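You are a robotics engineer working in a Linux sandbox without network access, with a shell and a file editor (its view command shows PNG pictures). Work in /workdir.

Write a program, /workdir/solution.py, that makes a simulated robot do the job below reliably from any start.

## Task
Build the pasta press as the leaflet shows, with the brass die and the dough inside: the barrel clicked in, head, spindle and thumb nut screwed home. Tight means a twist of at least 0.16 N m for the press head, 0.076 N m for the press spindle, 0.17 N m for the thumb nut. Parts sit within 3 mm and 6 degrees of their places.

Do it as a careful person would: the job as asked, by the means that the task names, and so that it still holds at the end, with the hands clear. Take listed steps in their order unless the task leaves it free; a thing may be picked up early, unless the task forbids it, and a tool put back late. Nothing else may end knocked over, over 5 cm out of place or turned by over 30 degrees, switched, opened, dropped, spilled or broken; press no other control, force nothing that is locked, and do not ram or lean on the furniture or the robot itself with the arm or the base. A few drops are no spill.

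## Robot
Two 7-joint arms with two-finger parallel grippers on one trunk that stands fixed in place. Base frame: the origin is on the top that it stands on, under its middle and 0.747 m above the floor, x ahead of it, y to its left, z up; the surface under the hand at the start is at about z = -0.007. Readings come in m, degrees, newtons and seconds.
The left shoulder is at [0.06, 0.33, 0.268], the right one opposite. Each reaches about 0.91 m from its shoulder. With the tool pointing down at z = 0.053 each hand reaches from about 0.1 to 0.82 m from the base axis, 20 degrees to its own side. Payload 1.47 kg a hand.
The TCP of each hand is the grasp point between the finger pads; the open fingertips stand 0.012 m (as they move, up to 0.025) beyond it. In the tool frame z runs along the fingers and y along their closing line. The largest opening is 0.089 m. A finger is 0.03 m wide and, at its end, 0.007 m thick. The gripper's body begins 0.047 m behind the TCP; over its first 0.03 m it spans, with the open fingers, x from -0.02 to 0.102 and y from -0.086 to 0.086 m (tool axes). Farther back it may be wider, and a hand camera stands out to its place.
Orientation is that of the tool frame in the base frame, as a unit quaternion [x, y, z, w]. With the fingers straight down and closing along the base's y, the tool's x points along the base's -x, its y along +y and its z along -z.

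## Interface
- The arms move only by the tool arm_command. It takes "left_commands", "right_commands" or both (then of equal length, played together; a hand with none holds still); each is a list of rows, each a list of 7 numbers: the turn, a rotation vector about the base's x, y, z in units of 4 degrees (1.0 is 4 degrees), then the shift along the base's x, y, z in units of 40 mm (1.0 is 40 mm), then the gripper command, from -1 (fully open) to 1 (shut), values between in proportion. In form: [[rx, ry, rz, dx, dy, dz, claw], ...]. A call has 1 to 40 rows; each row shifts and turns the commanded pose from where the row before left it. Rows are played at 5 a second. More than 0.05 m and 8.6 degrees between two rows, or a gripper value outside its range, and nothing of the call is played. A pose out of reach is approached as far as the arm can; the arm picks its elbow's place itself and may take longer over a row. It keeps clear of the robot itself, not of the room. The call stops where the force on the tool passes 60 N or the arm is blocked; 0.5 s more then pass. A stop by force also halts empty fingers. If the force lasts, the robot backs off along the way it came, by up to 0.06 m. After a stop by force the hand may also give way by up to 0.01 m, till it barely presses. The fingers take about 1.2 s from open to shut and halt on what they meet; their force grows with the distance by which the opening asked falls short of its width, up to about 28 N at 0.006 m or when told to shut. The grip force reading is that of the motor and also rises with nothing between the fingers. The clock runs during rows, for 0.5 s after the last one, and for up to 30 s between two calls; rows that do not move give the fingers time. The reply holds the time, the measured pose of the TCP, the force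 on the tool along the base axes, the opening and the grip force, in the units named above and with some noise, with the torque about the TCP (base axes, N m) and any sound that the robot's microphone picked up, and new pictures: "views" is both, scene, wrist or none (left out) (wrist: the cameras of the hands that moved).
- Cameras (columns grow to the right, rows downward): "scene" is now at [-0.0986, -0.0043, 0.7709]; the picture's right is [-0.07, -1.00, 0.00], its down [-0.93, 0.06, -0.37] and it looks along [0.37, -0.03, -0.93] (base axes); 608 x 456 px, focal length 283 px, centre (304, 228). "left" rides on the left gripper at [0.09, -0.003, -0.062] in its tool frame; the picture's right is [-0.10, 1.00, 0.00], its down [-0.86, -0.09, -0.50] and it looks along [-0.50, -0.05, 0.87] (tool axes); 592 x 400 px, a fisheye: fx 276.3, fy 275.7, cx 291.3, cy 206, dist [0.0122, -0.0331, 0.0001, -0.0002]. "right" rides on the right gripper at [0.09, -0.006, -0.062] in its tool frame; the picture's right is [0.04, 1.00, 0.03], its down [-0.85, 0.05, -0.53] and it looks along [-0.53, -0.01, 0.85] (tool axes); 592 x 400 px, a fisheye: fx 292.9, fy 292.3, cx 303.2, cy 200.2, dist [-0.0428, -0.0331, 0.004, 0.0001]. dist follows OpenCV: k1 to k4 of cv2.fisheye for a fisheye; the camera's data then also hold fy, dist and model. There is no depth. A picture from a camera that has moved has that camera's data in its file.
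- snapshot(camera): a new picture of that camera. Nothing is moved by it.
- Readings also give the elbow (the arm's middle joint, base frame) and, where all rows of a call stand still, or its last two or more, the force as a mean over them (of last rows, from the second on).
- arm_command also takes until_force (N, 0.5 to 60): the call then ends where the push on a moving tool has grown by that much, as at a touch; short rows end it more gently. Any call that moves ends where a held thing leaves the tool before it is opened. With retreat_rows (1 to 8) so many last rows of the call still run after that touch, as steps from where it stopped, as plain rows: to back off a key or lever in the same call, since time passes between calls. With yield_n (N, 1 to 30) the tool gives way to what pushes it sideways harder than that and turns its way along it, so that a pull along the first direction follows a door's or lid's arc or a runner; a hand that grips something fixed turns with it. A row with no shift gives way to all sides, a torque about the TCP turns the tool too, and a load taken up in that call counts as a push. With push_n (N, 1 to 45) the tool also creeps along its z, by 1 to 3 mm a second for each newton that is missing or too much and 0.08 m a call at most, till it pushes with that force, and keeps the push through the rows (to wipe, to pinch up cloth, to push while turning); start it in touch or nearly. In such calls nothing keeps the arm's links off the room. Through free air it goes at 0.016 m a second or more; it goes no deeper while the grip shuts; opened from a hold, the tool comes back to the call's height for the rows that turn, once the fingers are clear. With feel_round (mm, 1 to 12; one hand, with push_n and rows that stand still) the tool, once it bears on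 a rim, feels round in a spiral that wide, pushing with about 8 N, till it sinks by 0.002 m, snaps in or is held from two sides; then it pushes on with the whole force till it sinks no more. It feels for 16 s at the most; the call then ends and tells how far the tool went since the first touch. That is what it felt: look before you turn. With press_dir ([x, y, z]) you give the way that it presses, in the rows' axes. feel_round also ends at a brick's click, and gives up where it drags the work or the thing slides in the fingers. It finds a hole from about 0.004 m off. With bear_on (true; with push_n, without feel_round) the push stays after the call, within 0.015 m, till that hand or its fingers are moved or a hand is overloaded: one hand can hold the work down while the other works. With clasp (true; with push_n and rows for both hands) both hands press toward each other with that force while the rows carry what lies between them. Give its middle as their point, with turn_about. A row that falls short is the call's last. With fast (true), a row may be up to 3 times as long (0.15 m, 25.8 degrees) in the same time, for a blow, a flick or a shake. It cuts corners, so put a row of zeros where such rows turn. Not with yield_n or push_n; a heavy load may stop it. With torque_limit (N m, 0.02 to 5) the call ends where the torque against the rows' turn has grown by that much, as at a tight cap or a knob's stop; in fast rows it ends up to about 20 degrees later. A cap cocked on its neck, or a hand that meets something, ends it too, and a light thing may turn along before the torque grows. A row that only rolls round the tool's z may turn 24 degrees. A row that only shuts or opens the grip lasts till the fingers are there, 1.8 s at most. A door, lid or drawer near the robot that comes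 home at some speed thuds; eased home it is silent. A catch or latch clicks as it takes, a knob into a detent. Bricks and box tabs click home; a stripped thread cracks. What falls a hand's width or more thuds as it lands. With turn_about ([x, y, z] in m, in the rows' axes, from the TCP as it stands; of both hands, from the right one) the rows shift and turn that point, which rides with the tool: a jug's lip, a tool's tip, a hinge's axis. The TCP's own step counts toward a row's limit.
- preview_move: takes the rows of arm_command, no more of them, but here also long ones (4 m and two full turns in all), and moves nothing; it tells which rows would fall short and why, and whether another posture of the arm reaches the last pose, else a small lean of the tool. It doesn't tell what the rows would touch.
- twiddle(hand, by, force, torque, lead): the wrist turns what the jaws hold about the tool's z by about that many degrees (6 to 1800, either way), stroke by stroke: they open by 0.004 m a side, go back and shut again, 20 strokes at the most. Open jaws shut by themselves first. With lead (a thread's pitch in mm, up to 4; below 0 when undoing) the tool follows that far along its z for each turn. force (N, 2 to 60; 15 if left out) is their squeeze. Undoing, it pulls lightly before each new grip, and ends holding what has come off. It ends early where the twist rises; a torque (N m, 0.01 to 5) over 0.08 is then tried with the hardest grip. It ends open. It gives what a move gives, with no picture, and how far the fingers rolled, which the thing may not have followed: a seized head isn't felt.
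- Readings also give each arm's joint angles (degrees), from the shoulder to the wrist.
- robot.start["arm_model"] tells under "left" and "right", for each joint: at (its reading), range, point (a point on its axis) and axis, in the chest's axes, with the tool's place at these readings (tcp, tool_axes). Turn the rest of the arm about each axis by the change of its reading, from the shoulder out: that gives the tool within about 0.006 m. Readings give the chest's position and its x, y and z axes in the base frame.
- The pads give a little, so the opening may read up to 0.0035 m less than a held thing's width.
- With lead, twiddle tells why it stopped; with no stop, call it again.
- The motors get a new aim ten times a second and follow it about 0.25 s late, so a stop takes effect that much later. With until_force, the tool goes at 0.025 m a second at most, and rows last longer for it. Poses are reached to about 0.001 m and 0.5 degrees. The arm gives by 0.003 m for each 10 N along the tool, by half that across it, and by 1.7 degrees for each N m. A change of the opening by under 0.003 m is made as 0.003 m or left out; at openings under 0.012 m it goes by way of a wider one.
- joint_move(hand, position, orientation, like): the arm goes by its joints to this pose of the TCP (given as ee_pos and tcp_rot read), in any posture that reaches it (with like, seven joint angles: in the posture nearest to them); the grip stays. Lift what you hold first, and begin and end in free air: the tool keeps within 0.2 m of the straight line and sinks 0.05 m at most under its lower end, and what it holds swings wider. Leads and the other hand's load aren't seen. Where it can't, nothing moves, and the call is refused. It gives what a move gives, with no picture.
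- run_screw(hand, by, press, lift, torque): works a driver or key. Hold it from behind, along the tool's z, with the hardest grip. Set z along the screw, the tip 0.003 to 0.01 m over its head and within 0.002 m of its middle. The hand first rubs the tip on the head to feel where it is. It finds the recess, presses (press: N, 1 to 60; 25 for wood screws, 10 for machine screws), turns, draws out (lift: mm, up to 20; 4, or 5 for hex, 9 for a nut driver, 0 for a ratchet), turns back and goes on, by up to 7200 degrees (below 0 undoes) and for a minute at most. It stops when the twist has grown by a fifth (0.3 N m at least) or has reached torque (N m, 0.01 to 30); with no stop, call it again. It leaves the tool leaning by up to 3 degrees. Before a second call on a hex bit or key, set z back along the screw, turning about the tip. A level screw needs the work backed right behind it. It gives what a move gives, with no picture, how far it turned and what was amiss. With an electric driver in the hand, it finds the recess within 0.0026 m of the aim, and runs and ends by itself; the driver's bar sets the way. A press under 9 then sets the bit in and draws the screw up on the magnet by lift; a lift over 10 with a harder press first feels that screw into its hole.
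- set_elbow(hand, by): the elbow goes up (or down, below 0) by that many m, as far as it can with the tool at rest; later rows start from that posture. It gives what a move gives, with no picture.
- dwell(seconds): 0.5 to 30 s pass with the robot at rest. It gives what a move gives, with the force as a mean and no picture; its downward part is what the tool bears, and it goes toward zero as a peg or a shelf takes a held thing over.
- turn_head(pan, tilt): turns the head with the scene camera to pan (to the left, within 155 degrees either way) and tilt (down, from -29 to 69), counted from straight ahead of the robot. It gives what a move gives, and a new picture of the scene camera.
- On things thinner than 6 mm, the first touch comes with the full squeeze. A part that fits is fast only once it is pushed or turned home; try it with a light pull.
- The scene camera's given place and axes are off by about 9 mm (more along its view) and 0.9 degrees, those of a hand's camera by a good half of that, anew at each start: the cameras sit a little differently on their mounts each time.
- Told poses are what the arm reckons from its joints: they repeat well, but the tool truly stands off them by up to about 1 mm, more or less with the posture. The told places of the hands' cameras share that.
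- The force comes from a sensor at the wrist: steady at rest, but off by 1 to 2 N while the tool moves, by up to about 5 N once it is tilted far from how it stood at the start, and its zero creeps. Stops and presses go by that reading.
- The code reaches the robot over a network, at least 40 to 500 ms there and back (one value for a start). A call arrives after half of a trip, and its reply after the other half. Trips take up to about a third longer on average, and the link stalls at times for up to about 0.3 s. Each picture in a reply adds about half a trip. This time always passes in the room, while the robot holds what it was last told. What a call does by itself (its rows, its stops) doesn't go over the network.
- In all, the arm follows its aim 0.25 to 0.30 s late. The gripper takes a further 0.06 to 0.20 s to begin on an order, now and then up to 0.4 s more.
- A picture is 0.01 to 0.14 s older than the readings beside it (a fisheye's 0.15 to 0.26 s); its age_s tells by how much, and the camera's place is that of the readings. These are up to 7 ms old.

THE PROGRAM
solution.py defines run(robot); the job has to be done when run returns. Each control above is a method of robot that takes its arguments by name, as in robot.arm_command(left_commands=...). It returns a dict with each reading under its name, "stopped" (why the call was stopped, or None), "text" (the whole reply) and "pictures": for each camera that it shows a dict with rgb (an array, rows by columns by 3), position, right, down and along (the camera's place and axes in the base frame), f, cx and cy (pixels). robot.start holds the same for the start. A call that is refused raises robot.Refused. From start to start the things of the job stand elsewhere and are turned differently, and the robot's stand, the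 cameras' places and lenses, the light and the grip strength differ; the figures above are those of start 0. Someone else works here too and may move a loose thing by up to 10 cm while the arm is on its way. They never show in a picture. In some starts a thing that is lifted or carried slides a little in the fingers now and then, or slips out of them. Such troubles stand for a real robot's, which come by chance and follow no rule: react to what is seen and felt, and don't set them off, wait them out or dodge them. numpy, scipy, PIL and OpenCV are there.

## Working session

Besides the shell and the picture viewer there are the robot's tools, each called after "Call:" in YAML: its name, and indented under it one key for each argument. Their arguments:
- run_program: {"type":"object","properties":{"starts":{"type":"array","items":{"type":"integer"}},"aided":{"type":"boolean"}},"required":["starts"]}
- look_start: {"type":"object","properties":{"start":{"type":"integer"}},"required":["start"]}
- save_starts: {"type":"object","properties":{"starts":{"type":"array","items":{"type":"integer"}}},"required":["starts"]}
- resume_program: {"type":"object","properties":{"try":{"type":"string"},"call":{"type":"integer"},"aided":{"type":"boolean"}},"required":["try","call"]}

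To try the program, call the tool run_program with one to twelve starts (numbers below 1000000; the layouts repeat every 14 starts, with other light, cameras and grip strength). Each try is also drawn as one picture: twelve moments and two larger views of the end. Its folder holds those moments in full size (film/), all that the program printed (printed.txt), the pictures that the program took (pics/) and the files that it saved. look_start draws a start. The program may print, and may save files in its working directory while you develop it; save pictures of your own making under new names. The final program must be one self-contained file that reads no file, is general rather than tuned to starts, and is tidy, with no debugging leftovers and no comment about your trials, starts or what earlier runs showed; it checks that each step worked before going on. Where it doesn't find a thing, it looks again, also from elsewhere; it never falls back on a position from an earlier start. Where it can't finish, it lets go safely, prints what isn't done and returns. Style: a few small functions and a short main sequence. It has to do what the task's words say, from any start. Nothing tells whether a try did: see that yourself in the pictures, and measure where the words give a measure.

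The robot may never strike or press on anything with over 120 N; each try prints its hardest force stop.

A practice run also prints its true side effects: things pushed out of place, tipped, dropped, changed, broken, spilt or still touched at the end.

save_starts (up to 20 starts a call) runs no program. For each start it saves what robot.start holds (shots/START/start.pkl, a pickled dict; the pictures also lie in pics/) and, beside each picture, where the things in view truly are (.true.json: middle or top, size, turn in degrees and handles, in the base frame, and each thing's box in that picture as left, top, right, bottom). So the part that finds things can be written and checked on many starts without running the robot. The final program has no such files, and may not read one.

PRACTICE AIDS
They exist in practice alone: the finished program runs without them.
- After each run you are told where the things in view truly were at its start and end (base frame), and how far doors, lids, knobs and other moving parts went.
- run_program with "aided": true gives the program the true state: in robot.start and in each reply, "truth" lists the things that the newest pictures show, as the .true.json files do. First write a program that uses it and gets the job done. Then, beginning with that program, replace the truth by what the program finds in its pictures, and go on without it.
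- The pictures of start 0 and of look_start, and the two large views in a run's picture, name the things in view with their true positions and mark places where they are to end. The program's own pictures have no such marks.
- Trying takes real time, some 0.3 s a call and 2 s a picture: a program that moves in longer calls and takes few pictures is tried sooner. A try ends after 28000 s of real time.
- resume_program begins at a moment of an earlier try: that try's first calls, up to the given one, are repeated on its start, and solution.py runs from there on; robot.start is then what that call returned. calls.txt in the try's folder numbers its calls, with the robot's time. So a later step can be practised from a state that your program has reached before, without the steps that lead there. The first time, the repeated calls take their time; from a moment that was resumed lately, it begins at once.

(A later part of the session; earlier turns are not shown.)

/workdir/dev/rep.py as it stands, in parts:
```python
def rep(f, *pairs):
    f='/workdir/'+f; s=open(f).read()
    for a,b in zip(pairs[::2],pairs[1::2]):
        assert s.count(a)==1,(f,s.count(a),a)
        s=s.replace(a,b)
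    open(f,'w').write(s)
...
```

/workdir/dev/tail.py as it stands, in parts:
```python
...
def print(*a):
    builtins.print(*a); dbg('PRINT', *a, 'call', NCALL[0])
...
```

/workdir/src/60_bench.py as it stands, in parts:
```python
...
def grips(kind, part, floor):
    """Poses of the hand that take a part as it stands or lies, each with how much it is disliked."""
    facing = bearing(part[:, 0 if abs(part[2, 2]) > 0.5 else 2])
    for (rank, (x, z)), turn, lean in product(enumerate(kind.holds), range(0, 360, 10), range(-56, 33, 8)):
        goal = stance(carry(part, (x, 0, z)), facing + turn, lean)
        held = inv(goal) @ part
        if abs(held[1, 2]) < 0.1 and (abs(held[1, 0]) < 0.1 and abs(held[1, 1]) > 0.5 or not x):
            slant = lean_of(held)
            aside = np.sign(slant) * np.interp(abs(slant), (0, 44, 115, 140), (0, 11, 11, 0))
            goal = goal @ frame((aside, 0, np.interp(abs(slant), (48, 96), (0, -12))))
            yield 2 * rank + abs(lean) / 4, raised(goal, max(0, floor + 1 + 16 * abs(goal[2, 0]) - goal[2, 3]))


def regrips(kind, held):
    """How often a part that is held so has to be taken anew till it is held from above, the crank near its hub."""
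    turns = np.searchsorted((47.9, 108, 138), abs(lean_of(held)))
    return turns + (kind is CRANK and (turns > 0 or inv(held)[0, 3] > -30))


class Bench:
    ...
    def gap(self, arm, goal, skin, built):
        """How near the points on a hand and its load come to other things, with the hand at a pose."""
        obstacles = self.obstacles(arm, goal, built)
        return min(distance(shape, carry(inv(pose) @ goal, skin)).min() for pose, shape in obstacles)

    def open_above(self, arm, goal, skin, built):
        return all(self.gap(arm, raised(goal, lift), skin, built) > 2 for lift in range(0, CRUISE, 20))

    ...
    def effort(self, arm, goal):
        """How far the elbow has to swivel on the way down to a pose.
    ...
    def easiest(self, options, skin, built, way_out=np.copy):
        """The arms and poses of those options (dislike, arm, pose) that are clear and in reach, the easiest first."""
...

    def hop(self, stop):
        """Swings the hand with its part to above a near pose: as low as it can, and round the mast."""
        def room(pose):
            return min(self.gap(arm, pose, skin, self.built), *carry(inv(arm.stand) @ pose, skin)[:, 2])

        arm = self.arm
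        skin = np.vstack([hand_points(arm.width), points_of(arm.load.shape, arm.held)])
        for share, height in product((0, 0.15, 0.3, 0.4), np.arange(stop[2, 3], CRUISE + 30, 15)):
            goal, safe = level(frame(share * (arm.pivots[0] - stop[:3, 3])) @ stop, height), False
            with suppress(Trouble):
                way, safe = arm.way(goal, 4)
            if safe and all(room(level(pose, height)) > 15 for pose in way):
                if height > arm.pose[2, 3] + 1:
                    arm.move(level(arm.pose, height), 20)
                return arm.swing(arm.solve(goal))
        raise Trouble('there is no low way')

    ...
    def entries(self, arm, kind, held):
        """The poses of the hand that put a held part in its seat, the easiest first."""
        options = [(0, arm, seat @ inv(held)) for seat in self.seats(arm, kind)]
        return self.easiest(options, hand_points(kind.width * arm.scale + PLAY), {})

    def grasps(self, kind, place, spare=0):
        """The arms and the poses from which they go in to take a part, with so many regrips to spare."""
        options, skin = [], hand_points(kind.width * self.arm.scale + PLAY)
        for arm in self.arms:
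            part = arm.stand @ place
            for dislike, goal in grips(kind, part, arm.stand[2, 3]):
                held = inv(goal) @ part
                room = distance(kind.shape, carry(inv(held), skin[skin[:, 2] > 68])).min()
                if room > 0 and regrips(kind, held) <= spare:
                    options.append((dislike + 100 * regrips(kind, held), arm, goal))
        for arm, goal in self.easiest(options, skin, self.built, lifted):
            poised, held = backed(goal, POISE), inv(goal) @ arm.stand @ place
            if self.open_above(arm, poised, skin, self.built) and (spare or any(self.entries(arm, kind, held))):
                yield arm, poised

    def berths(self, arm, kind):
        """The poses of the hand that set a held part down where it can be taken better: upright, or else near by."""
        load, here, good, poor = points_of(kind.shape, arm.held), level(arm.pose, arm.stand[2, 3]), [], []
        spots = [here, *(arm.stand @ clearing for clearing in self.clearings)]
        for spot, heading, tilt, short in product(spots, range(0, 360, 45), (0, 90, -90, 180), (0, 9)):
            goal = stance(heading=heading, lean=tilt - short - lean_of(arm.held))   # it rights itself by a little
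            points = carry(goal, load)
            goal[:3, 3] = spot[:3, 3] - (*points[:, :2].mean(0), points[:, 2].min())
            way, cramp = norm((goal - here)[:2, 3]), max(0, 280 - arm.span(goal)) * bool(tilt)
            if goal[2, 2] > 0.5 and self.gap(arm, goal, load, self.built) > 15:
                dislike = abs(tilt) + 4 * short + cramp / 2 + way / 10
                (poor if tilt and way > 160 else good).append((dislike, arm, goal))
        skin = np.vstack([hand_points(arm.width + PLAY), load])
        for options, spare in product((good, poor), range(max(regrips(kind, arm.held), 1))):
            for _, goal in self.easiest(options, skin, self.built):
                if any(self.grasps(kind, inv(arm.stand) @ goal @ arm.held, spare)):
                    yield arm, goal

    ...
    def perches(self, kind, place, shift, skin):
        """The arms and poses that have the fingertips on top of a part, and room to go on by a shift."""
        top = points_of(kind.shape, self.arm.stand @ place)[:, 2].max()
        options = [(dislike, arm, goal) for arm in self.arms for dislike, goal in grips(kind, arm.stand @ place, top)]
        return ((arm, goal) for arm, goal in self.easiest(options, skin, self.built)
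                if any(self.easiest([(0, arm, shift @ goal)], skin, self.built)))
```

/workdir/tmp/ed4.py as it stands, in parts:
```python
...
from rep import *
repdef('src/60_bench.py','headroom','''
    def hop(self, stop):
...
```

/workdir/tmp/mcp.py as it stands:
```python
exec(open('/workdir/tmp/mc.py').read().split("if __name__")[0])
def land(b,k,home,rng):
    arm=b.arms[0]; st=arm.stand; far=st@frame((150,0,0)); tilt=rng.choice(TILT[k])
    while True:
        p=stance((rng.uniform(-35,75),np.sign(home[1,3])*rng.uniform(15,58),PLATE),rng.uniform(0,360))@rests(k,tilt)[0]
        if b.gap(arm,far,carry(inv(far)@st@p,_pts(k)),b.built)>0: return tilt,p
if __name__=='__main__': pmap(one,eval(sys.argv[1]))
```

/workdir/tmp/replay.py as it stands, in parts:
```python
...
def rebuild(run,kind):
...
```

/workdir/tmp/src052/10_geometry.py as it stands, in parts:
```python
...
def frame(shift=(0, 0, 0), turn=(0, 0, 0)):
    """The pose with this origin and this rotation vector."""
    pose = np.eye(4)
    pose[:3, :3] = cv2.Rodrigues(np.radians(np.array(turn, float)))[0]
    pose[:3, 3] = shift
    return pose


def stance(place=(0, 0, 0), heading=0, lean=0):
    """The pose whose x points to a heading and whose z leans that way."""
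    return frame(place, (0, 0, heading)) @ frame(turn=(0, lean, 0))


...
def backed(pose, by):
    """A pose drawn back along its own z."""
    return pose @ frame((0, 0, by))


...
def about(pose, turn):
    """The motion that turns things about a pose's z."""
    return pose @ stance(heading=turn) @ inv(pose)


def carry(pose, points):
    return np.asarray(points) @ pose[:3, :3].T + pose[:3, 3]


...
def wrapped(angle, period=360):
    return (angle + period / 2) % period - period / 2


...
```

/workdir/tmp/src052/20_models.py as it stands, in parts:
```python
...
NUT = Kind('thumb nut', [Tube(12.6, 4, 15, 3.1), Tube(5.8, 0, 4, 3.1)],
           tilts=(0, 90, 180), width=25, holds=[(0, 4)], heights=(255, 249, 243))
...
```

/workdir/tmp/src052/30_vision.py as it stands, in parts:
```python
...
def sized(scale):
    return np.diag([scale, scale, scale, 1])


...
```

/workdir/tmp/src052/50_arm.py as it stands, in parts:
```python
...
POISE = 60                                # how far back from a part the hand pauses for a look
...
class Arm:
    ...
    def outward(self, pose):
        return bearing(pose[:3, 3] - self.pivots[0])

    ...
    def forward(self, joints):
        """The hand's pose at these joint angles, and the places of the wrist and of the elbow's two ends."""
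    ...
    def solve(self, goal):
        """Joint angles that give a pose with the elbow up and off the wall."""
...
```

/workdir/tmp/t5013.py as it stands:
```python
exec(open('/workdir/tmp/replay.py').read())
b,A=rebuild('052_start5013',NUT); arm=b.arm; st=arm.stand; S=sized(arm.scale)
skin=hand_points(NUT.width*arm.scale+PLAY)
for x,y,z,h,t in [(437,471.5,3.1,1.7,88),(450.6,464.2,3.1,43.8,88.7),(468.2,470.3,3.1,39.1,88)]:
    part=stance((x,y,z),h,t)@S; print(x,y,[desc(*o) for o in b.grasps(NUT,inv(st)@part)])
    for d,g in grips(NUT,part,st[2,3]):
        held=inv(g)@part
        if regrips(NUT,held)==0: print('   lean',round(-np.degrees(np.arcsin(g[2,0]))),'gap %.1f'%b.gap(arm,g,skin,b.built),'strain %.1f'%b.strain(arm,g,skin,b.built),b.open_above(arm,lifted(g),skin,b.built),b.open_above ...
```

```bash
cd /workdir && cat tmp/mc.py; cat dev/sm.sh dev/lg.sh; grep -n "thumb nut\|fetch\|free_hand" runs/052_start5013/dbg.txt | tail -50 | cut -c1-200
```

```text
exec(open('/workdir/tmp/t13.py').read().split('def one')[0])
from functools import lru_cache
_hp=hand_points; hand_points=lambda o: _hpc(round(o))
_hpc=lru_cache(None)(lambda o:_hp(o))
_pts=lru_cache(None)(lambda k:points_of(k.shape))
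_dist=distance
def fastgap(self,arm,goal,skin,built):
    P=np.float32(carry(goal,skin)); best=99
    for pose,shape in self.obstacles(arm,goal,built):
        I=np.float32(inv(pose))
        if len(P)>200 and _dist(shape,carry(I,P[::23])).min()>min(best,40)+45: continue
        best=min(best,_dist(shape,carry(I,P)).min())
    return best
Bench.gap=fastgap
TILT={BARREL:[90]*6+[0],DIE:[0]*6+[90],DOUGH:[0,90,90],PISTON:[0]*4+[90],HEAD:[0,0,180,180,90],SPINDLE:[84],CRANK:[0,90],NUT:[0,0,180,180,90]}
def land(b,k,home,rng):
    arm=b.arms[0]; st=arm.stand; far=st@frame((150,0,0))
    def g(p): return b.gap(arm,far,carry(inv(far)@st@p,_pts(k)),b.built)
    tilt=rng.choice(TILT[k]); R_=rests(k,tilt)
    while True:
        d=norm(home[:2,3]); xy=home[:2,3]*rng.uniform(min(60,d),d)/d+rng.normal(0,40,2)
        p=stance((*xy,0),rng.uniform(0,360))@R_[0]
        if tilt in(84,90): p=p@stance(heading=rng.choice([90,-90])+(rng.uniform(-40,40) if k is BARREL else 0))
        if g(p)>0: break
    if tilt==90 and k in(BARREL,DOUGH,DIE,PISTON):
        u=np.cross(p[:3,2],(0,0,rng.choice([-1,1])))
        for _ in range(int(rng.uniform(0,70 if k is not BARREL else 25))):
            if g(frame(2*u)@p)<0 or p[0,3]<-170: break
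            p=frame(2*u)@p
    return tilt,p
def setup(li,ki,seed):
    b=mk(SURV[1+li]); b.barred=[]; st=b.arm.stand; rng=np.random.default_rng([li,ki,seed])
    for k in PARTS[:ki]:
        b.places.pop(k); s=b.seats(b.arms[0],k); b.built[k]=raised(inv(st)@s[rng.integers(len(s))],k.heights[2]-k.heights[1])
    k=PARTS[ki]; return b,k,*land(b,k,b.places.pop(k),rng)
def put(arm,q):
    T=arm.forward(q)[0]@inv(TIPS); arm.reply=dict(arm.reply); s=arm.side
    arm.reply.update({s+'_joint angles':q,s+'_ee_pos':T[:3,3]/1000,s+'_tcp_rot':Rotation.from_matrix(T[:3,:3]).as_quat()})
Arm.swing=put
def _mv(arm,g,pace=0):
    try: put(arm,arm.solve(g))
    except Trouble:
        T=g@inv(TIPS); arm.reply=dict(arm.reply); arm.reply[arm.side+'_ee_pos']=T[:3,3]/1000
Arm.move=_mv
TZ=[0]; _hp0=Bench.hop
def _hp1(b,stop):
    a=abs((b.arm.pose@b.arm.held)[2,2]); _hp0(b,stop)
    if min(a,abs((b.arm.pose@b.arm.held)[2,2]))<.8*b.arm.scale: TZ[0]=b.arm.pose[2,3]
Bench.hop=_hp1
def ferry(b,arm,k,g,goal,story):
    b.arm=arm; arm.load=k; g=backed(g,-POISE); put(arm,arm.solve(g))
    with suppress(Trouble): put(arm,arm.solve(lifted(g)))
    Arm.travel=lambda a,g: story.append('HIGH'); p0=arm.pose; TZ[0]=0; b.convey(goal); arm.load=None; story.append('[d%d z%d T%d]'%(norm((goal-p0)[:2,3]),arm.pose[2,3],TZ[0]))
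def one(a):
    b,k,tilt,p=setup(*a); t=time.time(); p0=p; story=[]; st=b.arm.stand
    for it in range(6):
        if len(k.shape)==1 and p[2,2]<.5 and not any(b.grasps(k,p)): p=p@frame((0,0,top_of(k)),(180,0,0))
        o=next(chain(b.grasps(k,p),b.grasps(k,p,4)),None)
        if o is None:
            sk=hand_points(k.width/2*(abs(p[2,2])<.5)); n=0
            for s in b.ways_out(k,p):
                n+=1; o=next(b.perches(k,p,s,sk),None)
                if o: break
            if o is None: story.append('NOPERCH' if n else 'NOWAY'); break
            p=inv(st)@s@st@p; story.append('s%d/%d'%(norm(s[:3,3]),round(-np.degrees(np.arcsin(o[1][2,0]))))); continue
        arm,g=o; arm.held=inv(backed(g,-POISE))@arm.stand@p; story.append('g%d'%round(-np.degrees(np.arcsin(g[2,0]))))
        arm.reply=dict(arm.reply); arm.reply[arm.side+'_gripper_width']=k.width*arm.scale/1000
        if not regrips(k,arm.held) and any(b.entries(arm,k,arm.held)): ferry(b,arm,k,g,next(b.entries(arm,k,arm.held))[1],story); story.append('ok'); break
        put(arm,arm.solve(backed(g,-POISE))); o=next(b.berths(arm,k),None)
        if o is None: story.append('NOBERTH'); break
        ferry(b,arm,k,g,o[1],story); p=inv(arm.stand)@o[1]@arm.held; story.append('b%d'%round(np.degrees(np.arccos(np.clip(p[2,2],-1,1)))))
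    r=(a,int(SURV[1+a[0]].split('start')[1])%14,k.name,int(tilt),carry(p0,(0,0,top_of(k)/2))[:2].round().astype(int).tolist(),' '.join(story),round(time.time()-t))
    print(*r,sep='|',flush=True); return r
if __name__=='__main__':
    jobs=eval(sys.argv[1]); pmap(one,jobs)
# usage: sm.sh RUN  -> one block a start
for d in /workdir/runs/$1_*; do echo "== ${d##*_start} L$((${d##*_start}%14)) $(grep -c ^DONE $d/dbg.txt) done, $(tail -1 $d/dbg.txt) | probe $(grep ^PROBE $d/dbg.txt | grep -v '\[\]' | awk '{printf "%s ",$NF}')| peer $(grep ^PEER $d/dbg.txt | awk '{printf "%s ",$NF}')| $(grep ^BEHOLD $d/dbg.txt | awk '{printf "%s ",$NF}')| rubs $(grep -c 'enter/rest' $d/dbg.txt)"; grep -E "PRINT|CRASH|SLID|thud|crack|pop|leant|${2:-zzzz}" $d/dbg.txt | sed 's/ q [-0-9 ]*/ /' | cut -c1-${W:-170}; done
# usage: lg.sh RUN START FROM TO
awk -v a=$3 -v b=$4 '$1 ~ /^[0-9]+$/ {n=$1} n>=a && n<=b' /workdir/runs/$1_start$2/dbg.txt | sed -E "${Q:-s/ q [-0-9 ]*/ /}; s/stopped in row ([0-9]+) \([a-z]+ hand\): /STOP\1 /; s/the force on the tool changed by as much as was asked.*/force/; s/; the commanded pose.*//; s/the (left|right) tool went since the first touch:/went/; s/^([0-9]+) [a-z_]+\/([a-z_]+\/)/\1 \2/" | grep -vE "${X:-look/rest}" | cut -c1-${W:-200}
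748:777 install/free_hand/feel l t1734 (452.7 468.6 -5.9 h-179.7 t-2.8) F 0.2 -0.8 1.3 w24.0 27.8 q -24 15 4 137 -3 30 164  stopped in row 11 (left hand): the force on the tool changed by as much as w
750:779 free_hand/let_go/move l t1738 (454.3 469.5 39.0 h-180.0 t-2.9) F 0.12 -0.7 1.18 w38.0 0.1 q -23 8 4 136 -3 37 163 
751:780 free_hand/let_go/move l t1739 (454.1 470.6 37.9 h180.0 t-2.9) F 0.03 -1.08 0.92 w38.0 0.1 q -24 8 4 136 -2 37 162 
774:IDENT thumb nut 0.54 (437.0 471.5 3.1 h1.7 t88.0) TRUE 444 472 z-12..19 yaw -90 tilt 90
779:815 fetch/reach_for/move l t1810 (451.9 471.1 140.2 h0.5 t-0.2) F 0.42 -1.23 1.04 w38.0 0.2 q -49 -6 29 134 4 51 -22 
781:   sight thumb nut (436.9 471.6 3.1 h1.6 t88.0) TRUE 444 472 z-12..19 yaw -90 tilt 90 like 0.49
785:   sight thumb nut (436.6 471.5 3.0 h1.5 t88.0) TRUE 444 472 z-12..19 yaw -90 tilt 90 like 0.77
786:820 fetch/reach_for/move l t1819 (451.5 471.9 52.7 h0.0 t0.3) F 0.23 -1.24 1.36 w38.0 0.0 q -48 5 28 139 -4 36 -16 
789:   sight thumb nut (436.6 471.5 3.3 h1.0 t88.0) TRUE 444 472 z-12..19 yaw -90 tilt 90 like 0.69
791:824 install/fetch/move l t1828 (451.4 471.6 28.2 h0.5 t-0.1) F 0.23 -1.09 0.8 w24.4 27.6 q -50 9 29 140 -8 31 -13 
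793:   held thumb nut (436.6 471.5 37.9 h1.0 t88.0) TRUE 444 472 z23..54 yaw -90 tilt 90
795:PRINT thumb nut: it has to be set down and taken anew call 825
797:828 free_hand/lower/move l t1834 (457.4 477.7 27.8 h45.3 t1.9) F 0.36 -1.15 0.43 w24.4 28.2 q -25 10 4 136 0 34 23 
799:830 install/free_hand/feel l t1840 (457.8 477.7 -6.5 h44.8 t1.9) F -0.1 -1.2 1.5 w24.4 28.1 q -24 15 3 136 0 29 24  stopped in row 13 (left hand): the force on the tool changed by as much as was a
801:832 free_hand/let_go/move l t1843 (459.0 478.9 38.3 h44.8 t1.9) F 0.37 -1.36 1.08 w38.0 0.0 q -24 9 3 135 0 36 24 
823:IDENT thumb nut 0.52 (450.6 464.2 3.1 h43.8 t88.7) TRUE 456 469 z-13..21 yaw -45 tilt 90
828:866 fetch/reach_for/move l t1912 (471.1 484.9 140.2 h44.9 t15.8) F -0.02 -1.34 -0.03 w37.6 0.0 q -19 10 -4 112 6 71 17 
830:   sight thumb nut (450.3 464.0 3.0 h43.6 t88.7) TRUE 456 469 z-13..21 yaw -45 tilt 90 like 0.57
834:   sight thumb nut (450.3 463.9 3.2 h44.1 t88.7) TRUE 456 469 z-13..21 yaw -45 tilt 90 like 0.79
835:871 fetch/reach_for/move l t1921 (470.2 484.2 54.4 h44.9 t16.2) F 0.04 -1.62 0.65 w37.6 0.1 q -19 18 -4 117 8 59 15 
838:   sight thumb nut (450.4 463.9 3.4 h43.6 t88.7) TRUE 456 469 z-13..21 yaw -45 tilt 90 like 0.51
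840:875 install/fetch/move l t1930 (467.0 479.8 30.5 h45.4 t15.9) F 0.17 -1.54 0.04 w24.4 27.9 q -18 20 -4 120 9 55 16 
842:   held thumb nut (457.7 470.2 38.4 h40.6 t88.7) TRUE 462 475 z21..55 yaw -45 tilt 90
844:PRINT thumb nut: it has to be set down and taken anew call 876
846:879 free_hand/lower/move l t1936 (471.9 485.4 30.4 h45.2 t17.0) F -0.08 -1.57 0.11 w24.4 27.6 q -19 22 -4 117 9 57 15 
848:881 install/free_hand/feel l t1940 (472.9 484.2 -3.5 h44.6 t17.4) F -0.2 -1.3 0.8 w24.4 27.6 q -19 26 -4 117 10 53 13  stopped in row 10 (left hand): the force on the tool changed by as much as wa
850:883 free_hand/let_go/move l t1944 (482.3 494.5 39.4 h44.6 t17.4) F -0.01 -1.21 0.63 w38.4 0.2 q -19 23 -5 113 9 60 14 
870:IDENT thumb nut 0.58 (468.2 470.3 3.1 h39.1 t88.0) TRUE 473 475 z-10..18 yaw -45 tilt 90
875:915 fetch/reach_for/move l t2011 (499.4 500.9 139.4 h45.2 t31.7) F -0.47 -1.48 -0.06 w37.6 0.0 q -28 31 2 84 8 93 17 
877:   sight thumb nut (467.9 469.8 3.0 h39.5 t88.0) TRUE 473 475 z-10..18 yaw -45 tilt 90 like 0.76
881:   sight thumb nut (467.9 469.6 3.0 h39.6 t88.0) TRUE 473 475 z-10..18 yaw -45 tilt 90 like 0.50
882:920 fetch/reach_for/move l t2020 (499.2 500.5 51.2 h45.3 t32.1) F -0.72 -1.24 0.27 w37.6 0.1 q -28 37 2 89 8 83 15 
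885:   sight thumb nut (467.7 469.9 3.1 h38.3 t88.0) TRUE 473 475 z-10..18 yaw -45 tilt 90 like 0.65
887:924 install/fetch/move l t2029 (490.3 494.0 35.2 h45.5 t32.0) F -0.78 -1.68 -0.04 w24.4 27.7 q -28 37 1 93 9 79 15 
889:   held thumb nut (482.4 486.1 37.2 h38.3 t88.0) TRUE 487 492 z24..52 yaw -44 tilt 90
891:PRINT thumb nut: it has to be set down and taken anew call 925
902:937 free_hand/lower/move l t2063 (347.8 336.1 130.0 h135.4 t-56.1) F -0.34 2.02 -0.82 w24.4 27.7 q 22 16 -3 119 -20 96 161 
904:939 install/free_hand/feel l t2072 (348.0 336.4 4.3 h134.9 t-56.1) F -0.7 2.2 0.1 w24.4 28.1 q 22 32 -3 120 -20 80 166  stopped in row 11 (left hand): the force on the tool changed by as much as w
906:941 free_hand/let_go/move l t2075 (374.1 309.7 29.7 h134.4 t-55.7) F -0.74 2.2 0.57 w38.8 0.0 q 23 33 -3 113 -19 86 165 
927:IDENT thumb nut 0.82 (350.3 334.6 -8.8 h132.7 t0.0) TRUE 350 335 z-9..6 yaw 36 tilt 0
932:974 fetch/reach_for/move l t2149 (350.3 334.6 139.3 h-47.3 t-0.3) F 0.55 -1.19 0.66 w37.6 0.1 q -36 -38 34 156 24 59 -68 
934:   sight thumb nut (350.0 334.8 -8.8 h132.7 t0.0) TRUE 350 335 z-9..6 yaw 36 tilt 0 like 0.70
938:   sight thumb nut (350.1 334.8 -8.8 h132.7 t0.0) TRUE 350 335 z-9..6 yaw 36 tilt 0 like 0.88
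939:979 fetch/reach_for/move l t2158 (350.0 335.2 55.4 h-47.3 t-0.4) F 0.12 -1.13 1.08 w37.6 0.0 q -39 -24 42 162 26 38 -68 
942:   sight thumb nut (350.1 334.7 -8.8 h132.7 t0.0) TRUE 350 335 z-9..6 yaw 36 tilt 0 like 0.88
944:983 install/fetch/move l t2167 (350.1 334.7 30.8 h-47.2 t0.3) F 0.1 -1.31 0.61 w24.4 27.5 q -42 -18 47 163 25 31 -66 
946:   held thumb nut (350.1 334.6 26.1 h132.7 t-0.0) TRUE 350 335 z26..41 yaw 36 tilt 0
955:   held thumb nut (500.2 349.3 253.4 h-167.4 t0.3) TRUE 501 350 z254..268 yaw 100 tilt 0
1032:PROBE thumb nut -0.3
1033:DONE thumb nut (500.9 349.6 222.6 h-137.3 t0.0) TRUE 501 350 z254..268 yaw 100 tilt 0
```

```bash
cd /workdir && grep -n "IDENT\|PRINT\|held thumb\|free_hand/feel\|install/fetch/move" runs/052_start5013/dbg.txt | tail -40 | head -24 | cut -c1-170
```

```text
457:468 install/fetch/move l t1072 (676.5 383.3 28.7 h25.3 t-0.1) F 0.46 -0.93 -0.09 w20.8 27.8 q 3 40 -10 89 8 51 15 
501:PRINT thumb nut: it is not where it was call 509
541:IDENT thumb nut 0.86 (560.8 517.5 -8.9 h132.7 t0.0) TRUE 561 518 z-9..6 yaw 60 tilt 0
557:574 install/fetch/move l t1286 (560.4 517.3 30.1 h-67.2 t-0.3) F -0.31 -0.65 0.79 w24.4 28.1 q -21 25 0 113 0 40 -87 
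559:   held thumb nut (560.4 517.4 26.3 h133.0 t0.3) TRUE 560 518 z26..41 yaw 60 tilt 0
561:PRINT thumb nut: it slipped out of the fingers call 576
601:IDENT thumb nut 0.63 (534.1 536.3 5.4 h-47.3 t180.0) TRUE 534 536 z-9..6 yaw 54 tilt 180
617:641 install/fetch/move l t1437 (556.0 512.2 39.7 h132.5 t-48.0) F -0.43 1.99 -0.13 w24.8 27.7 q 2 49 -7 80 -30 84 140 
619:   held thumb nut (560.0 507.9 41.0 h-47.8 t-179.8) TRUE 560 508 z27..41 yaw 54 tilt 180
621:PRINT thumb nut: it has to be set down and taken anew call 642
668:IDENT thumb nut 0.57 (414.3 471.9 5.3 h-47.3 t180.0) TRUE 414 472 z-9..6 yaw -41 tilt 180
685:714 install/fetch/move l t1604 (445.2 478.7 39.8 h-167.2 t-47.9) F -1.38 0.6 -0.47 w24.0 28.2 q -15 46 -4 83 -1 98 173 
687:   held thumb nut (451.4 480.1 40.6 h-47.3 t-179.9) TRUE 451 480 z26..41 yaw -44 tilt 179
689:PRINT thumb nut: it has to be set down and taken anew call 715
697:724 install/free_hand/feel l t1626 (448.8 482.6 0.1 h44.9 t33.1) F -0.8 -0.8 0.4 w24.0 28.0 q -19 35 -8 104 15 73 8  stopped in row 10 (left hand): the force on the t
719:IDENT thumb nut 0.56 (453.2 480.3 3.1 h-136.0 t86.8) TRUE 449 476 z-13..21 yaw 135 tilt 90
736:767 install/fetch/move l t1711 (443.2 469.5 29.0 h46.2 t0.1) F 0.04 -0.85 0.78 w24.0 27.7 q -49 7 28 141 -7 31 31 
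738:   held thumb nut (453.9 480.7 38.1 h-134.9 t86.8) TRUE 449 476 z22..55 yaw 136 tilt 90
740:PRINT thumb nut: it has to be set down and taken anew call 768
748:777 install/free_hand/feel l t1734 (452.7 468.6 -5.9 h-179.7 t-2.8) F 0.2 -0.8 1.3 w24.0 27.8 q -24 15 4 137 -3 30 164  stopped in row 11 (left hand): the force on th
774:IDENT thumb nut 0.54 (437.0 471.5 3.1 h1.7 t88.0) TRUE 444 472 z-12..19 yaw -90 tilt 90
791:824 install/fetch/move l t1828 (451.4 471.6 28.2 h0.5 t-0.1) F 0.23 -1.09 0.8 w24.4 27.6 q -50 9 29 140 -8 31 -13 
793:   held thumb nut (436.6 471.5 37.9 h1.0 t88.0) TRUE 444 472 z23..54 yaw -90 tilt 90
795:PRINT thumb nut: it has to be set down and taken anew call 825
```

```bash
cd /workdir && sed -n '719,724p;774,779p;823,828p;870,875p' runs/052_start5013/dbg.txt | cut -c1-220; sed -n '808,816p' runs/052_start5013/calls.txt | cut -c1-250; python tmp/t5013.py 2>&1 | tail -20
```

```text
IDENT thumb nut 0.56 (453.2 480.3 3.1 h-136.0 t86.8) TRUE 449 476 z-13..21 yaw 135 tilt 90
752 reach_for/grip/rest l t1682 (444.1 477.6 58.0 h-120.0 t0.3) F -0.01 -0.97 1.18 w37.6 0.0 q -46 3 25 140 -3 36 -138 
753 travel/rise/swing l t1684 (444.4 477.7 130.6 h-120.0 t0.4) F -0.1 -0.7 1.5 w37.6 0.0 q -57 -6 35 135 4 49 -144 
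755 travel/rise/move l t1686 (443.7 477.6 319.8 h-120.0 t0.3) F -0.33 -1.22 1.6 w37.6 0.1 q -56 -15 30 111 7 82 -147 
756 convey/travel/swing l t1691 (442.8 469.6 320.1 h45.0 t0.1) F 0.1 -1.1 1.3 w37.6 0.1 q -50 -15 26 112 6 82 19 
758 fetch/reach_for/move l t1693 (442.9 470.1 140.1 h45.2 t-0.1) F 0.58 -0.82 0.91 w37.6 0.1 q -48 -8 27 135 4 51 21 
IDENT thumb nut 0.54 (437.0 471.5 3.1 h1.7 t88.0) TRUE 444 472 z-12..19 yaw -90 tilt 90
809 reach_for/grip/rest l t1799 (444.7 469.7 57.7 h-119.9 t0.3) F 0.42 -0.99 1.37 w38.0 0.1 q -49 3 28 140 -2 36 -138 
810 travel/rise/swing l t1801 (444.7 469.6 130.1 h-119.9 t0.3) F 0.4 -0.5 1.1 w38.0 0.0 q -48 -6 27 136 4 49 -143 
812 travel/rise/move l t1803 (444.5 469.3 320.0 h-119.9 t0.3) F 0.05 -1.46 1.52 w38.0 0.0 q -49 -15 25 112 6 81 -145 
813 convey/travel/swing l t1807 (451.5 471.4 320.1 h0.6 t0.1) F 0.4 -1.3 1.1 w38.0 0.0 q -52 -13 28 110 6 82 -25 
815 fetch/reach_for/move l t1810 (451.9 471.1 140.2 h0.5 t-0.2) F 0.42 -1.23 1.04 w38.0 0.2 q -49 -6 29 134 4 51 -22 
IDENT thumb nut 0.52 (450.6 464.2 3.1 h43.8 t88.7) TRUE 456 469 z-13..21 yaw -45 tilt 90
860 reach_for/grip/rest l t1899 (452.3 472.3 57.9 h-120.0 t-0.4) F 0.5 -1.31 0.81 w37.6 0.0 q -50 4 30 138 -3 37 -137 
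861 travel/rise/swing l t1901 (452.5 472.8 129.7 h-119.9 t-0.3) F 0.4 -1.4 1.1 w37.6 0.0 q -50 -4 29 134 3 49 -142 
863 travel/rise/move l t1903 (452.3 472.2 320.5 h-119.9 t-0.4) F -0.03 -1.37 1.12 w37.6 0.1 q -53 -13 28 109 6 82 -145 
864 convey/travel/swing l t1910 (471.0 484.9 319.5 h44.9 t16.1) F 0.2 -1.3 0.5 w37.6 0.0 q -25 6 1 88 5 100 20 
866 fetch/reach_for/move l t1912 (471.1 484.9 140.2 h44.9 t15.8) F -0.02 -1.34 -0.03 w37.6 0.0 q -19 10 -4 112 6 71 17 
IDENT thumb nut 0.58 (468.2 470.3 3.1 h39.1 t88.0) TRUE 473 475 z-10..18 yaw -45 tilt 90
909 reach_for/grip/rest l t1998 (468.7 480.6 58.5 h-120.1 t0.4) F 0.65 -0.99 1.09 w37.6 0.1 q -51 7 30 135 -6 37 -135 
910 travel/rise/swing l t2000 (468.6 480.5 129.8 h-120.1 t0.4) F 0.7 -1.0 1.4 w37.6 0.1 q -51 -1 30 131 1 49 -141 
912 travel/rise/move l t2003 (468.8 480.0 320.6 h-120.1 t0.4) F 0.31 -1.08 1.27 w37.6 0.0 q -49 -9 25 107 4 81 -144 
913 convey/travel/swing l t2008 (498.9 501.0 320.4 h44.6 t32.2) F -0.4 -2.0 0.5 w37.6 0.0 q -29 33 4 52 9 124 22 
915 fetch/reach_for/move l t2011 (499.4 500.9 139.4 h45.2 t31.7) F -0.47 -1.48 -0.06 w37.6 0.0 q -28 31 2 84 8 93 17 
808 1793.8 s arm_command
809 1798.7 s arm_command
810 1800.7 s joint_move
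811 1800.8 s preview_move
812 1803.2 s arm_command
813 1807.3 s joint_move
814 1807.4 s preview_move
815 1809.8 s arm_command
816 1811.0 s arm_command
437 471.5 ['l455  163 -48 e11', 'l458  163 -56 e11']
   lean -56 gap 3.4 strain 28.1 True True eff 10 True
   lean -48 gap 9.6 strain 16.7 True True eff 10 True
450.6 464.2 []
   lean -56 gap 3.3 strain 28.5 True True eff inf True
   lean -48 gap 6.7 strain 19.4 True True eff inf True
468.2 470.3 []
   lean -56 gap 6.5 strain 20.1 True True eff inf True
   lean -48 gap 7.4 strain 19.1 True True eff inf True
```

```bash
cd /workdir && cat tmp/replay.py; cat > tmp/t5013b.py <<'E'
exec(open('/workdir/tmp/replay.py').read())
b,A=rebuild('052_start5013',NUT); arm=b.arm; st=arm.stand; S=sized(arm.scale)
print('places',{k.name:(st@p)[:2,3].round() for k,p in b.places.items()}, [k.name for k in b.built])
for x,y,z,h,t in [(453.2,480.3,3.1,-136,86.8),(437,471.5,3.1,1.7,88),(450.6,464.2,3.1,43.8,88.7),(468.2,470.3,3.1,39.1,88)]:
  for dh in (-6,-3,0,3,6):
    part=stance((x,y,z),h+dh,t)@S
    out=[]
    for d,g in grips(NUT,part,st[2,3]):
        held=inv(g)@part
        if regrips(NUT,held)==0:
            try:
                q=arm.solve(g); wrist=arm.forward(q)[1][0]; fold=wrapped(arm.outward(frame(wrist))-arm.outward(g)); gp=b.gap(arm,g,carry(inv(g),[wrist]),b.built)
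                s='fold %.0f wgap %.0f'%(fold,gp)
            except Trouble: s='nosolve'
            out.append((round(-np.degrees(np.arcsin(g[2,0]))),s,'%.0f'%b.effort(arm,g),'%.0f'%b.effort(arm,backed(g,POISE))))
    print(x,y,dh,out)
E
OMP_NUM_THREADS=1 python tmp/t5013b.py 2>&1 | tail -24
```

```text
# rebuild a bench from a run's log; replay surveys through suspects()
exec(open('/workdir/tmp/mc.py').read().split("if __name__")[0])
import re
def rebuild(run,kind):
    d='/workdir/runs/'+run; A=pickle.load(open(d+'/log.pkl','rb')); cal={}
    for r in A:
        if 'mount' in r: cal[list(r['pictures'])[0]]=r['stand'],r['mount']
    r=R(); r.start=A[0]; b=Bench.__new__(Bench); b.arms=[Arm(r,h,cal[h][0]) for h in cal]; b.arm=b.arms[-1]; st=b.arm.stand; S=sized(b.arm.scale)
    txt=open(d+'/dbg.txt').read(); l=re.search('SPOT (.*)',txt)[1]
    b.places={KIND[m[1].strip()]:inv(st)@stance((float(m[2]),float(m[3]),st[2,3]))@S for m in re.finditer(r'([a-z ]+) (-?\d+) (-?\d+) ',l)}
    b.bases={SPINDLE:b.places[SPINDLE]}; b.barred=[]
    b.clearings=[(a + c) / 2 for a, c in combinations(b.places.values(), 2)] + [*b.places.values()]
    b.built={KIND[m[1]]:inv(st)@stance(tuple(map(float,m.groups()[1:4])),float(m[5]),float(m[6]))@S for m in re.finditer(r'DONE (.*) \((\S+) (\S+) (\S+) h(\S+) t(\S+)\)',txt) if PARTS.index(KIND[m[1]])<PARTS.index(kind)}
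    for k in [*b.built,kind]: b.places.pop(k)
    V=lambda r: View(list(r['pictures'].values())[0],cal[list(r['pictures'])[0]][1])
    b.former=[V(r) for r in A if 'mount' in r and r['cur'] is None][-6:]
    T=[r for r in A if 'mount' in r and r['cur']==kind.name and r['tag'].startswith('tour')]
    groups=[]
    for r in T:
        if not groups or norm((r['hand']-groups[-1][-1]['hand'])[:3,3])>30 or r['n']-groups[-1][-1]['n']>12: groups.append([])
        groups[-1].append(r)
    it=iter(groups); b.survey=lambda y: (print(' survey',y),[V(r) for r in next(it)])[1]
    return b,A
places {'steel die': array([481., 180.])} ['barrel', 'brass die', 'dough', 'piston', 'head', 'spindle', 'crank']
453.2 480.3 -6 [(-56, 'fold -2 wgap 38', 'inf', 'inf'), (-48, 'fold -2 wgap 56', 'inf', 'inf'), (-40, 'fold -1 wgap 74', '120', '96')]
453.2 480.3 -3 [(-56, 'fold -4 wgap 53', 'inf', 'inf'), (-48, 'fold -2 wgap 67', '118', '106'), (-40, 'fold 0 wgap 82', '112', '91')]
453.2 480.3 0 [(-56, 'fold -6 wgap 70', '120', 'inf'), (-48, 'fold -3 wgap 82', '113', '101'), (-40, 'fold -0 wgap 95', '105', '88')]
453.2 480.3 3 [(-56, 'fold -9 wgap 90', '115', '108'), (-48, 'fold -5 wgap 99', '108', '96'), (-40, 'nosolve', 'inf', '85')]
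453.2 480.3 6 [(-56, 'fold -16 wgap 99', '63', '103'), (-48, 'fold -11 wgap 99', '48', '93'), (-40, 'fold -6 wgap 99', '38', '83')]
437 471.5 -6 [(-56, 'fold -9 wgap 99', '10', 'inf'), (-48, 'fold -9 wgap 99', '10', 'inf')]
437 471.5 -3 [(-56, 'fold -8 wgap 99', '10', 'inf'), (-48, 'fold -8 wgap 99', '10', 'inf')]
437 471.5 0 [(-56, 'fold -7 wgap 99', '10', 'inf'), (-48, 'fold -7 wgap 99', '10', 'inf')]
437 471.5 3 [(-56, 'fold -6 wgap 99', '11', 'inf'), (-48, 'fold -6 wgap 99', '11', 'inf')]
437 471.5 6 [(-56, 'fold -5 wgap 99', '11', 'inf'), (-48, 'fold -5 wgap 99', '11', 'inf')]
450.6 464.2 -6 [(-56, 'nosolve', 'inf', 'inf'), (-48, 'nosolve', 'inf', 'inf')]
450.6 464.2 -3 [(-56, 'nosolve', 'inf', 'inf'), (-48, 'nosolve', 'inf', 'inf')]
450.6 464.2 0 [(-56, 'nosolve', 'inf', 'inf'), (-48, 'nosolve', 'inf', 'inf')]
450.6 464.2 3 [(-56, 'fold 9 wgap 99', '14', 'inf'), (-48, 'fold 8 wgap 99', '14', 'inf')]
450.6 464.2 6 [(-56, 'fold 10 wgap 99', '14', 'inf'), (-48, 'fold 9 wgap 99', '14', 'inf')]
468.2 470.3 -6 [(-56, 'nosolve', 'inf', 'inf'), (-48, 'nosolve', 'inf', 'inf')]
468.2 470.3 -3 [(-56, 'nosolve', 'inf', 'inf'), (-48, 'nosolve', 'inf', 'inf')]
468.2 470.3 0 [(-56, 'nosolve', 'inf', 'inf'), (-48, 'nosolve', 'inf', 'inf')]
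468.2 470.3 3 [(-56, 'fold 8 wgap 99', 'inf', 'inf'), (-48, 'nosolve', 'inf', 'inf')]
468.2 470.3 6 [(-56, 'fold 9 wgap 99', 'inf', 'inf'), (-48, 'fold 7 wgap 99', '14', 'inf')]
```

```bash
cd /workdir && python - <<'E'
import sys; sys.path.insert(0,'dev')
from rep import *
f='src/60_bench.py'
rep(f,'''    def hop(self, stop):''','''    def allows(self, arm, goal, skin):
        return any(self.easiest([(0, arm, goal)], skin, self.built))

    def hop(self, stop):''',
'''            if self.open_above(arm, poised, skin, self.built) and (spare or any(self.entries(arm, kind, held))):''',
'''            if self.allows(arm, poised, skin) and (spare or any(self.entries(arm, kind, held))):''',
'''                if any(self.easiest([(0, arm, shift @ goal)], skin, self.built)))''',
'''                if self.allows(arm, shift @ goal, skin))''',
'''                if any(self.grasps(kind, inv(arm.stand) @ goal @ arm.held, spare)):
''','''                parts = [about(frame(goal[:3, 3]), turn) @ goal @ arm.held for turn in (-5, 5)]   # it may veer a little
                if all(any(self.grasps(kind, inv(arm.stand) @ part, spare)) for part in parts):
''')
E
awk 'length>118{print FILENAME": "FNR}' src/*.py; head -20 tmp/t13.py; ls tmp/*.txt tmp/*.out 2>/dev/null | tail; cat tmp/mcs.py
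```

```text
src/60_bench.py: 343
exec(open('/workdir/dev/env.py').read())
class R: pass
def mk(d):
    L,T=load(d); C=pickle.load(open('/workdir/tmp/cals.pkl','rb'))[d]
    r=R(); r.start=L[0]; b=Bench.__new__(Bench); b.arms=[Arm(r,h,C[h][0]) for h in C]; st=b.arms[0].stand; b.arm=b.arms[0]
    b.places={k:inv(st)@true_pose(k,T,st) for k in PARTS+[SPARE]}; b.built={}; b.bases={SPINDLE:b.places[SPINDLE]}
    b.clearings=[(a + c) / 2 for a, c in combinations(b.places.values(), 2)] + [*b.places.values()]
    return b
def desc(arm,g): return '%s%3d %4d %3d e%2d'%(arm.side[0],arm.span(g),wrapped(bearing(g[:,0])-arm.outward(g)),round(-np.degrees(np.arcsin(g[2,0]))),abs(arm.solve(g)[2]))
def one(d):
    b=mk(d); row=[]; t=time.time(); st=b.arm.stand
    for k in PARTS:
        pl=b.places.pop(k); o=next(b.grasps(k,pl,True),None)
        if o is None: row.append('      NONE       ')
        else:
            arm,g=o
            row.append(desc(*o)+(' x%d'%(inv(arm.stand@pl)@g)[0,3] if k is CRANK else ''))
        b.built[k]=raised(inv(st)@b.seats(b.arms[0],k)[-1],k.heights[2]-k.heights[1])
    return '%2d '%(int(d.split('start')[1])%14)+'|'.join(row)+' %ds'%(time.time()-t)
if __name__=='__main__':
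tmp/mc52.txt
tmp/mc_out.txt
tmp/mcl1.txt
tmp/mcn1.txt
tmp/mcn_out.txt
tmp/mcp.txt
tmp/nut_a.txt
tmp/nut_b.txt
tmp/t41.txt
tmp/tfs.txt
import sys,collections
C=collections.defaultdict(collections.Counter)
for l in open(sys.argv[1]):
    p=l.strip().split('|')
    if len(p)<7: print(l[:150].rstrip()); continue
    C[p[2],p[3]][p[5].split()[-1]]+=1
for k in sorted(C): print(*k,dict(C[k]),end='; ')
print('\nTOTAL',sum(C.values(),collections.Counter()))
```

```bash
cd /workdir && sed -i 's/   # it may veer a little/   # it may veer/' src/60_bench.py && awk 'length>118{print FILENAME": "FNR}' src/*.py; sed -n 20,40p tmp/t13.py; cat dev/env.py | head -30; wc -l tmp/mcp.txt; python tmp/mcs.py tmp/mcp.txt; cut -d'|' -f1 tmp/mcp.txt | tr '\n' ',' | cut -c1-600; awk -F'|' '{s+=$7}END{print s}' tmp/mcp.txt
```

```text
if __name__=='__main__':
    for t in pmap(one,SURV[1:]): print(t)
import pickle,time,sys,glob,os,copy
for f in sorted(glob.glob('/workdir/src/[0-9]*.py')): exec(compile(open(f).read(),f,'exec'))
np.set_printoptions(precision=2,suppress=True,linewidth=200)
sys.path.insert(0,'/workdir/dev'); from geo import tile
def draw(view,shape,pose,cover=(),k=3,pad=12,size=None,text=''):
    pts,px,n=view.trace(inv(view.pose)@pose,shape,cover)
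    x0,y0=int(max(px.real.min()-pad,0)),int(max(px.imag.min()-pad,0))
    im=view.lens['rgb'][y0:int(px.imag.max()+pad),x0:int(px.real.max()+pad),::-1]
    if im.size==0: return np.zeros((10,10,3),np.uint8)
    if size: k=size/max(im.shape[:2])
    im=cv2.resize(im,None,fx=k,fy=k,interpolation=cv2.INTER_CUBIC)
    for p in px: cv2.circle(im,(int((p.real-x0+.5)*k),int((p.imag-y0+.5)*k)),int(len(im)>200),(0,255,0),-1)
    im=im[::-1,::-1].copy() if 'dist' in view.lens else im
    cv2.putText(im,text,(2,12),0,.45,(0,255,255),1)
    return im
def dims(make,p0,obs,cover=(),w=3,its=6):
    """make(p)->shape; obs: list of (view,pose). Gauss-Newton on the dimensions."""
    p=np.array(p0,float)
    for it in range(its):
        J=[];R=[];W=[]
        for v,pose in obs:
            local=inv(v.pose)@pose; eye=inv(local)[:3,3]
            al=lambda q: np.vstack([e for s in make(q) for e in s.edges(eye)])[:,:3]
            A=al(p); pts,px,n=v.trace(local,make(p),cover)
            idx=norm(A[None]-pts[:,None],axis=2).argmin(1)
            f,t=nearest_edges(v,px,n,w)
            cols=[]
            for e in np.eye(len(p)):
                B=al(p+1e-4*e)
                cols.append(((v.project(carry(local,B[idx]))-px)/n).real*1e4 if len(B)==len(A) else 0*t)
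37 tmp/mcp.txt
brass die 0 {'ok': 7, 'NOPERCH': 2}; brass die 90 {'NOPERCH': 3}; dough 0 {'NOPERCH': 1, 'ok': 5}; dough 90 {'NOPERCH': 4, 'ok': 3}; thumb nut 0 {'NOPERCH': 4, 'ok': 4}; thumb nut 180 {'ok': 1, 'NOPERCH': 1}; thumb nut 90 {'NOPERCH': 2}; 
TOTAL Counter({'ok': 20, 'NOPERCH': 17})
(0, 1, 0),(0, 7, 0),(1, 1, 0),(1, 2, 0),(0, 2, 0),(2, 1, 0),(2, 2, 0),(1, 7, 0),(3, 1, 0),(3, 2, 0),(3, 7, 0),(2, 7, 0),(4, 1, 0),(4, 2, 0),(5, 1, 0),(4, 7, 0),(5, 2, 0),(5, 7, 0),(6, 2, 0),(6, 7, 0),(7, 1, 0),(7, 2, 0),(6, 1, 0),(7, 7, 0),(8, 2, 0),(8, 1, 0),(9, 1, 0),(8, 7, 0),(9, 7, 0),(9, 2, 0),(10, 1, 0),(10, 2, 0),(11, 1, 0),(11, 2, 0),(10, 7, 0),(11, 7, 0),(12, 2, 0),
1092
```

```bash
cd /workdir && sed -i 's/range(-56, 33, 8)/range(-72, 33, 8)/' src/60_bench.py && (OMP_NUM_THREADS=1 timeout 560 python tmp/mcp.py "[(l,k,0) for l in range(12) for k in (1,2,7)]" > tmp/mcp2.txt 2>&1; python tmp/mcs.py tmp/mcp2.txt; sort tmp/mcp2.txt | cut -c1-150)
```

```text
brass die 0 {'ok': 7, 'NOPERCH': 2}; brass die 90 {'NOPERCH': 3}; dough 0 {'NOPERCH': 1, 'ok': 4}; dough 90 {'NOPERCH': 4, 'ok': 3}; thumb nut 0 {'NOPERCH': 4, 'ok': 4}; thumb nut 180 {'ok': 1, 'NOPERCH': 1}; thumb nut 90 {'NOPERCH': 2}; 
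TOTAL Counter({'ok': 19, 'NOPERCH': 17})
(0, 1, 0)|6|brass die|90|[26, 49]|NOPERCH|8
(0, 2, 0)|6|dough|0|[31, 21]|NOPERCH|54
(0, 7, 0)|6|thumb nut|180|[58, -56]|s70/16 g-48 [d119 z71 T71] b99 g0 [d17 z46 T46] b90 g-48 [d261 z297 T101] ok|25
(1, 1, 0)|9|brass die|0|[32, 37]|g24 [d64 z209 T0] ok|3
(1, 2, 0)|9|dough|90|[11, 27]|NOPERCH|12
(1, 7, 0)|9|thumb nut|0|[61, -26]|NOPERCH|76
(10, 1, 0)|8|brass die|0|[48, 53]|g16 [d82 z208 T0] ok|2
(10, 2, 0)|8|dough|0|[71, 34]|g8 [d86 z210 T0] ok|2
(10, 7, 0)|8|thumb nut|90|[-4, -46]|NOPERCH|16
(11, 1, 0)|1|brass die|0|[66, 55]|g0 [d81 z187 T0] ok|5
(11, 2, 0)|1|dough|90|[30, 27]|NOPERCH|11
(11, 7, 0)|1|thumb nut|0|[21, -40]|g-56 [d165 z273 T273] b0 g8 [d117 z266 T0] ok|26
(2, 1, 0)|2|brass die|90|[-30, 35]|NOPERCH|13
(2, 2, 0)|2|dough|0|[7, 42]|g24 [d60 z212 T0] ok|2
(2, 7, 0)|2|thumb nut|0|[-5, -30]|NOPERCH|153
(3, 1, 0)|3|brass die|0|[10, 30]|g32 [d53 z209 T0] ok|3
(3, 2, 0)|3|dough|90|[-30, 35]|NOPERCH|12
(3, 7, 0)|3|thumb nut|0|[70, -25]|NOPERCH|81
(4, 1, 0)|4|brass die|90|[13, 21]|NOPERCH|12
(4, 2, 0)|4|dough|90|[-18, 45]|s40/24 g-16 [d64 z72 T72] b90 g-48 [d167 z192 T37] ok|11
(4, 7, 0)|4|thumb nut|0|[-34, -42]|g-48 [d95 z47 T0] b0 g8 [d143 z260 T0] ok|26
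(5, 1, 0)|7|brass die|0|[17, 45]|g24 [d65 z213 T0] ok|2
(5, 2, 0)|7|dough|90|[30, 45]|NOPERCH|12
(5, 7, 0)|7|thumb nut|90|[-13, -35]|NOPERCH|12
(6, 1, 0)|11|brass die|0|[34, 28]|NOPERCH|84
(6, 2, 0)|11|dough|90|[-11, 49]|g-48 [d78 z210 T151] ok|3
(6, 7, 0)|11|thumb nut|0|[46, -44]|g16 [d72 z284 T0] ok|3
(7, 1, 0)|12|brass die|0|[-23, 23]|g32 [d47 z206 T0] ok|2
(7, 2, 0)|12|dough|0|[68, 44]|g8 [d83 z205 T0] ok|2
(7, 7, 0)|12|thumb nut|180|[25, -36]|NOPERCH|59
(8, 1, 0)|13|brass die|0|[38, 25]|NOPERCH|57
(8, 2, 0)|13|dough|0|[8, 42]|g32 [d57 z205 T0] ok|3
(8, 7, 0)|13|thumb nut|0|[70, -25]|NOPERCH|57
(9, 1, 0)|0|brass die|0|[6, 55]|g24 [d73 z211 T0] ok|3
(9, 2, 0)|0|dough|90|[62, 46]|s40/0 g0 [d94 z93 T93] b90 g-48 HIGH [d131 z41 T0] ok|11
(9, 7, 0)|0|thumb nut|0|[62, -56]|g-32 [d102 z300 T0] ok|4
```

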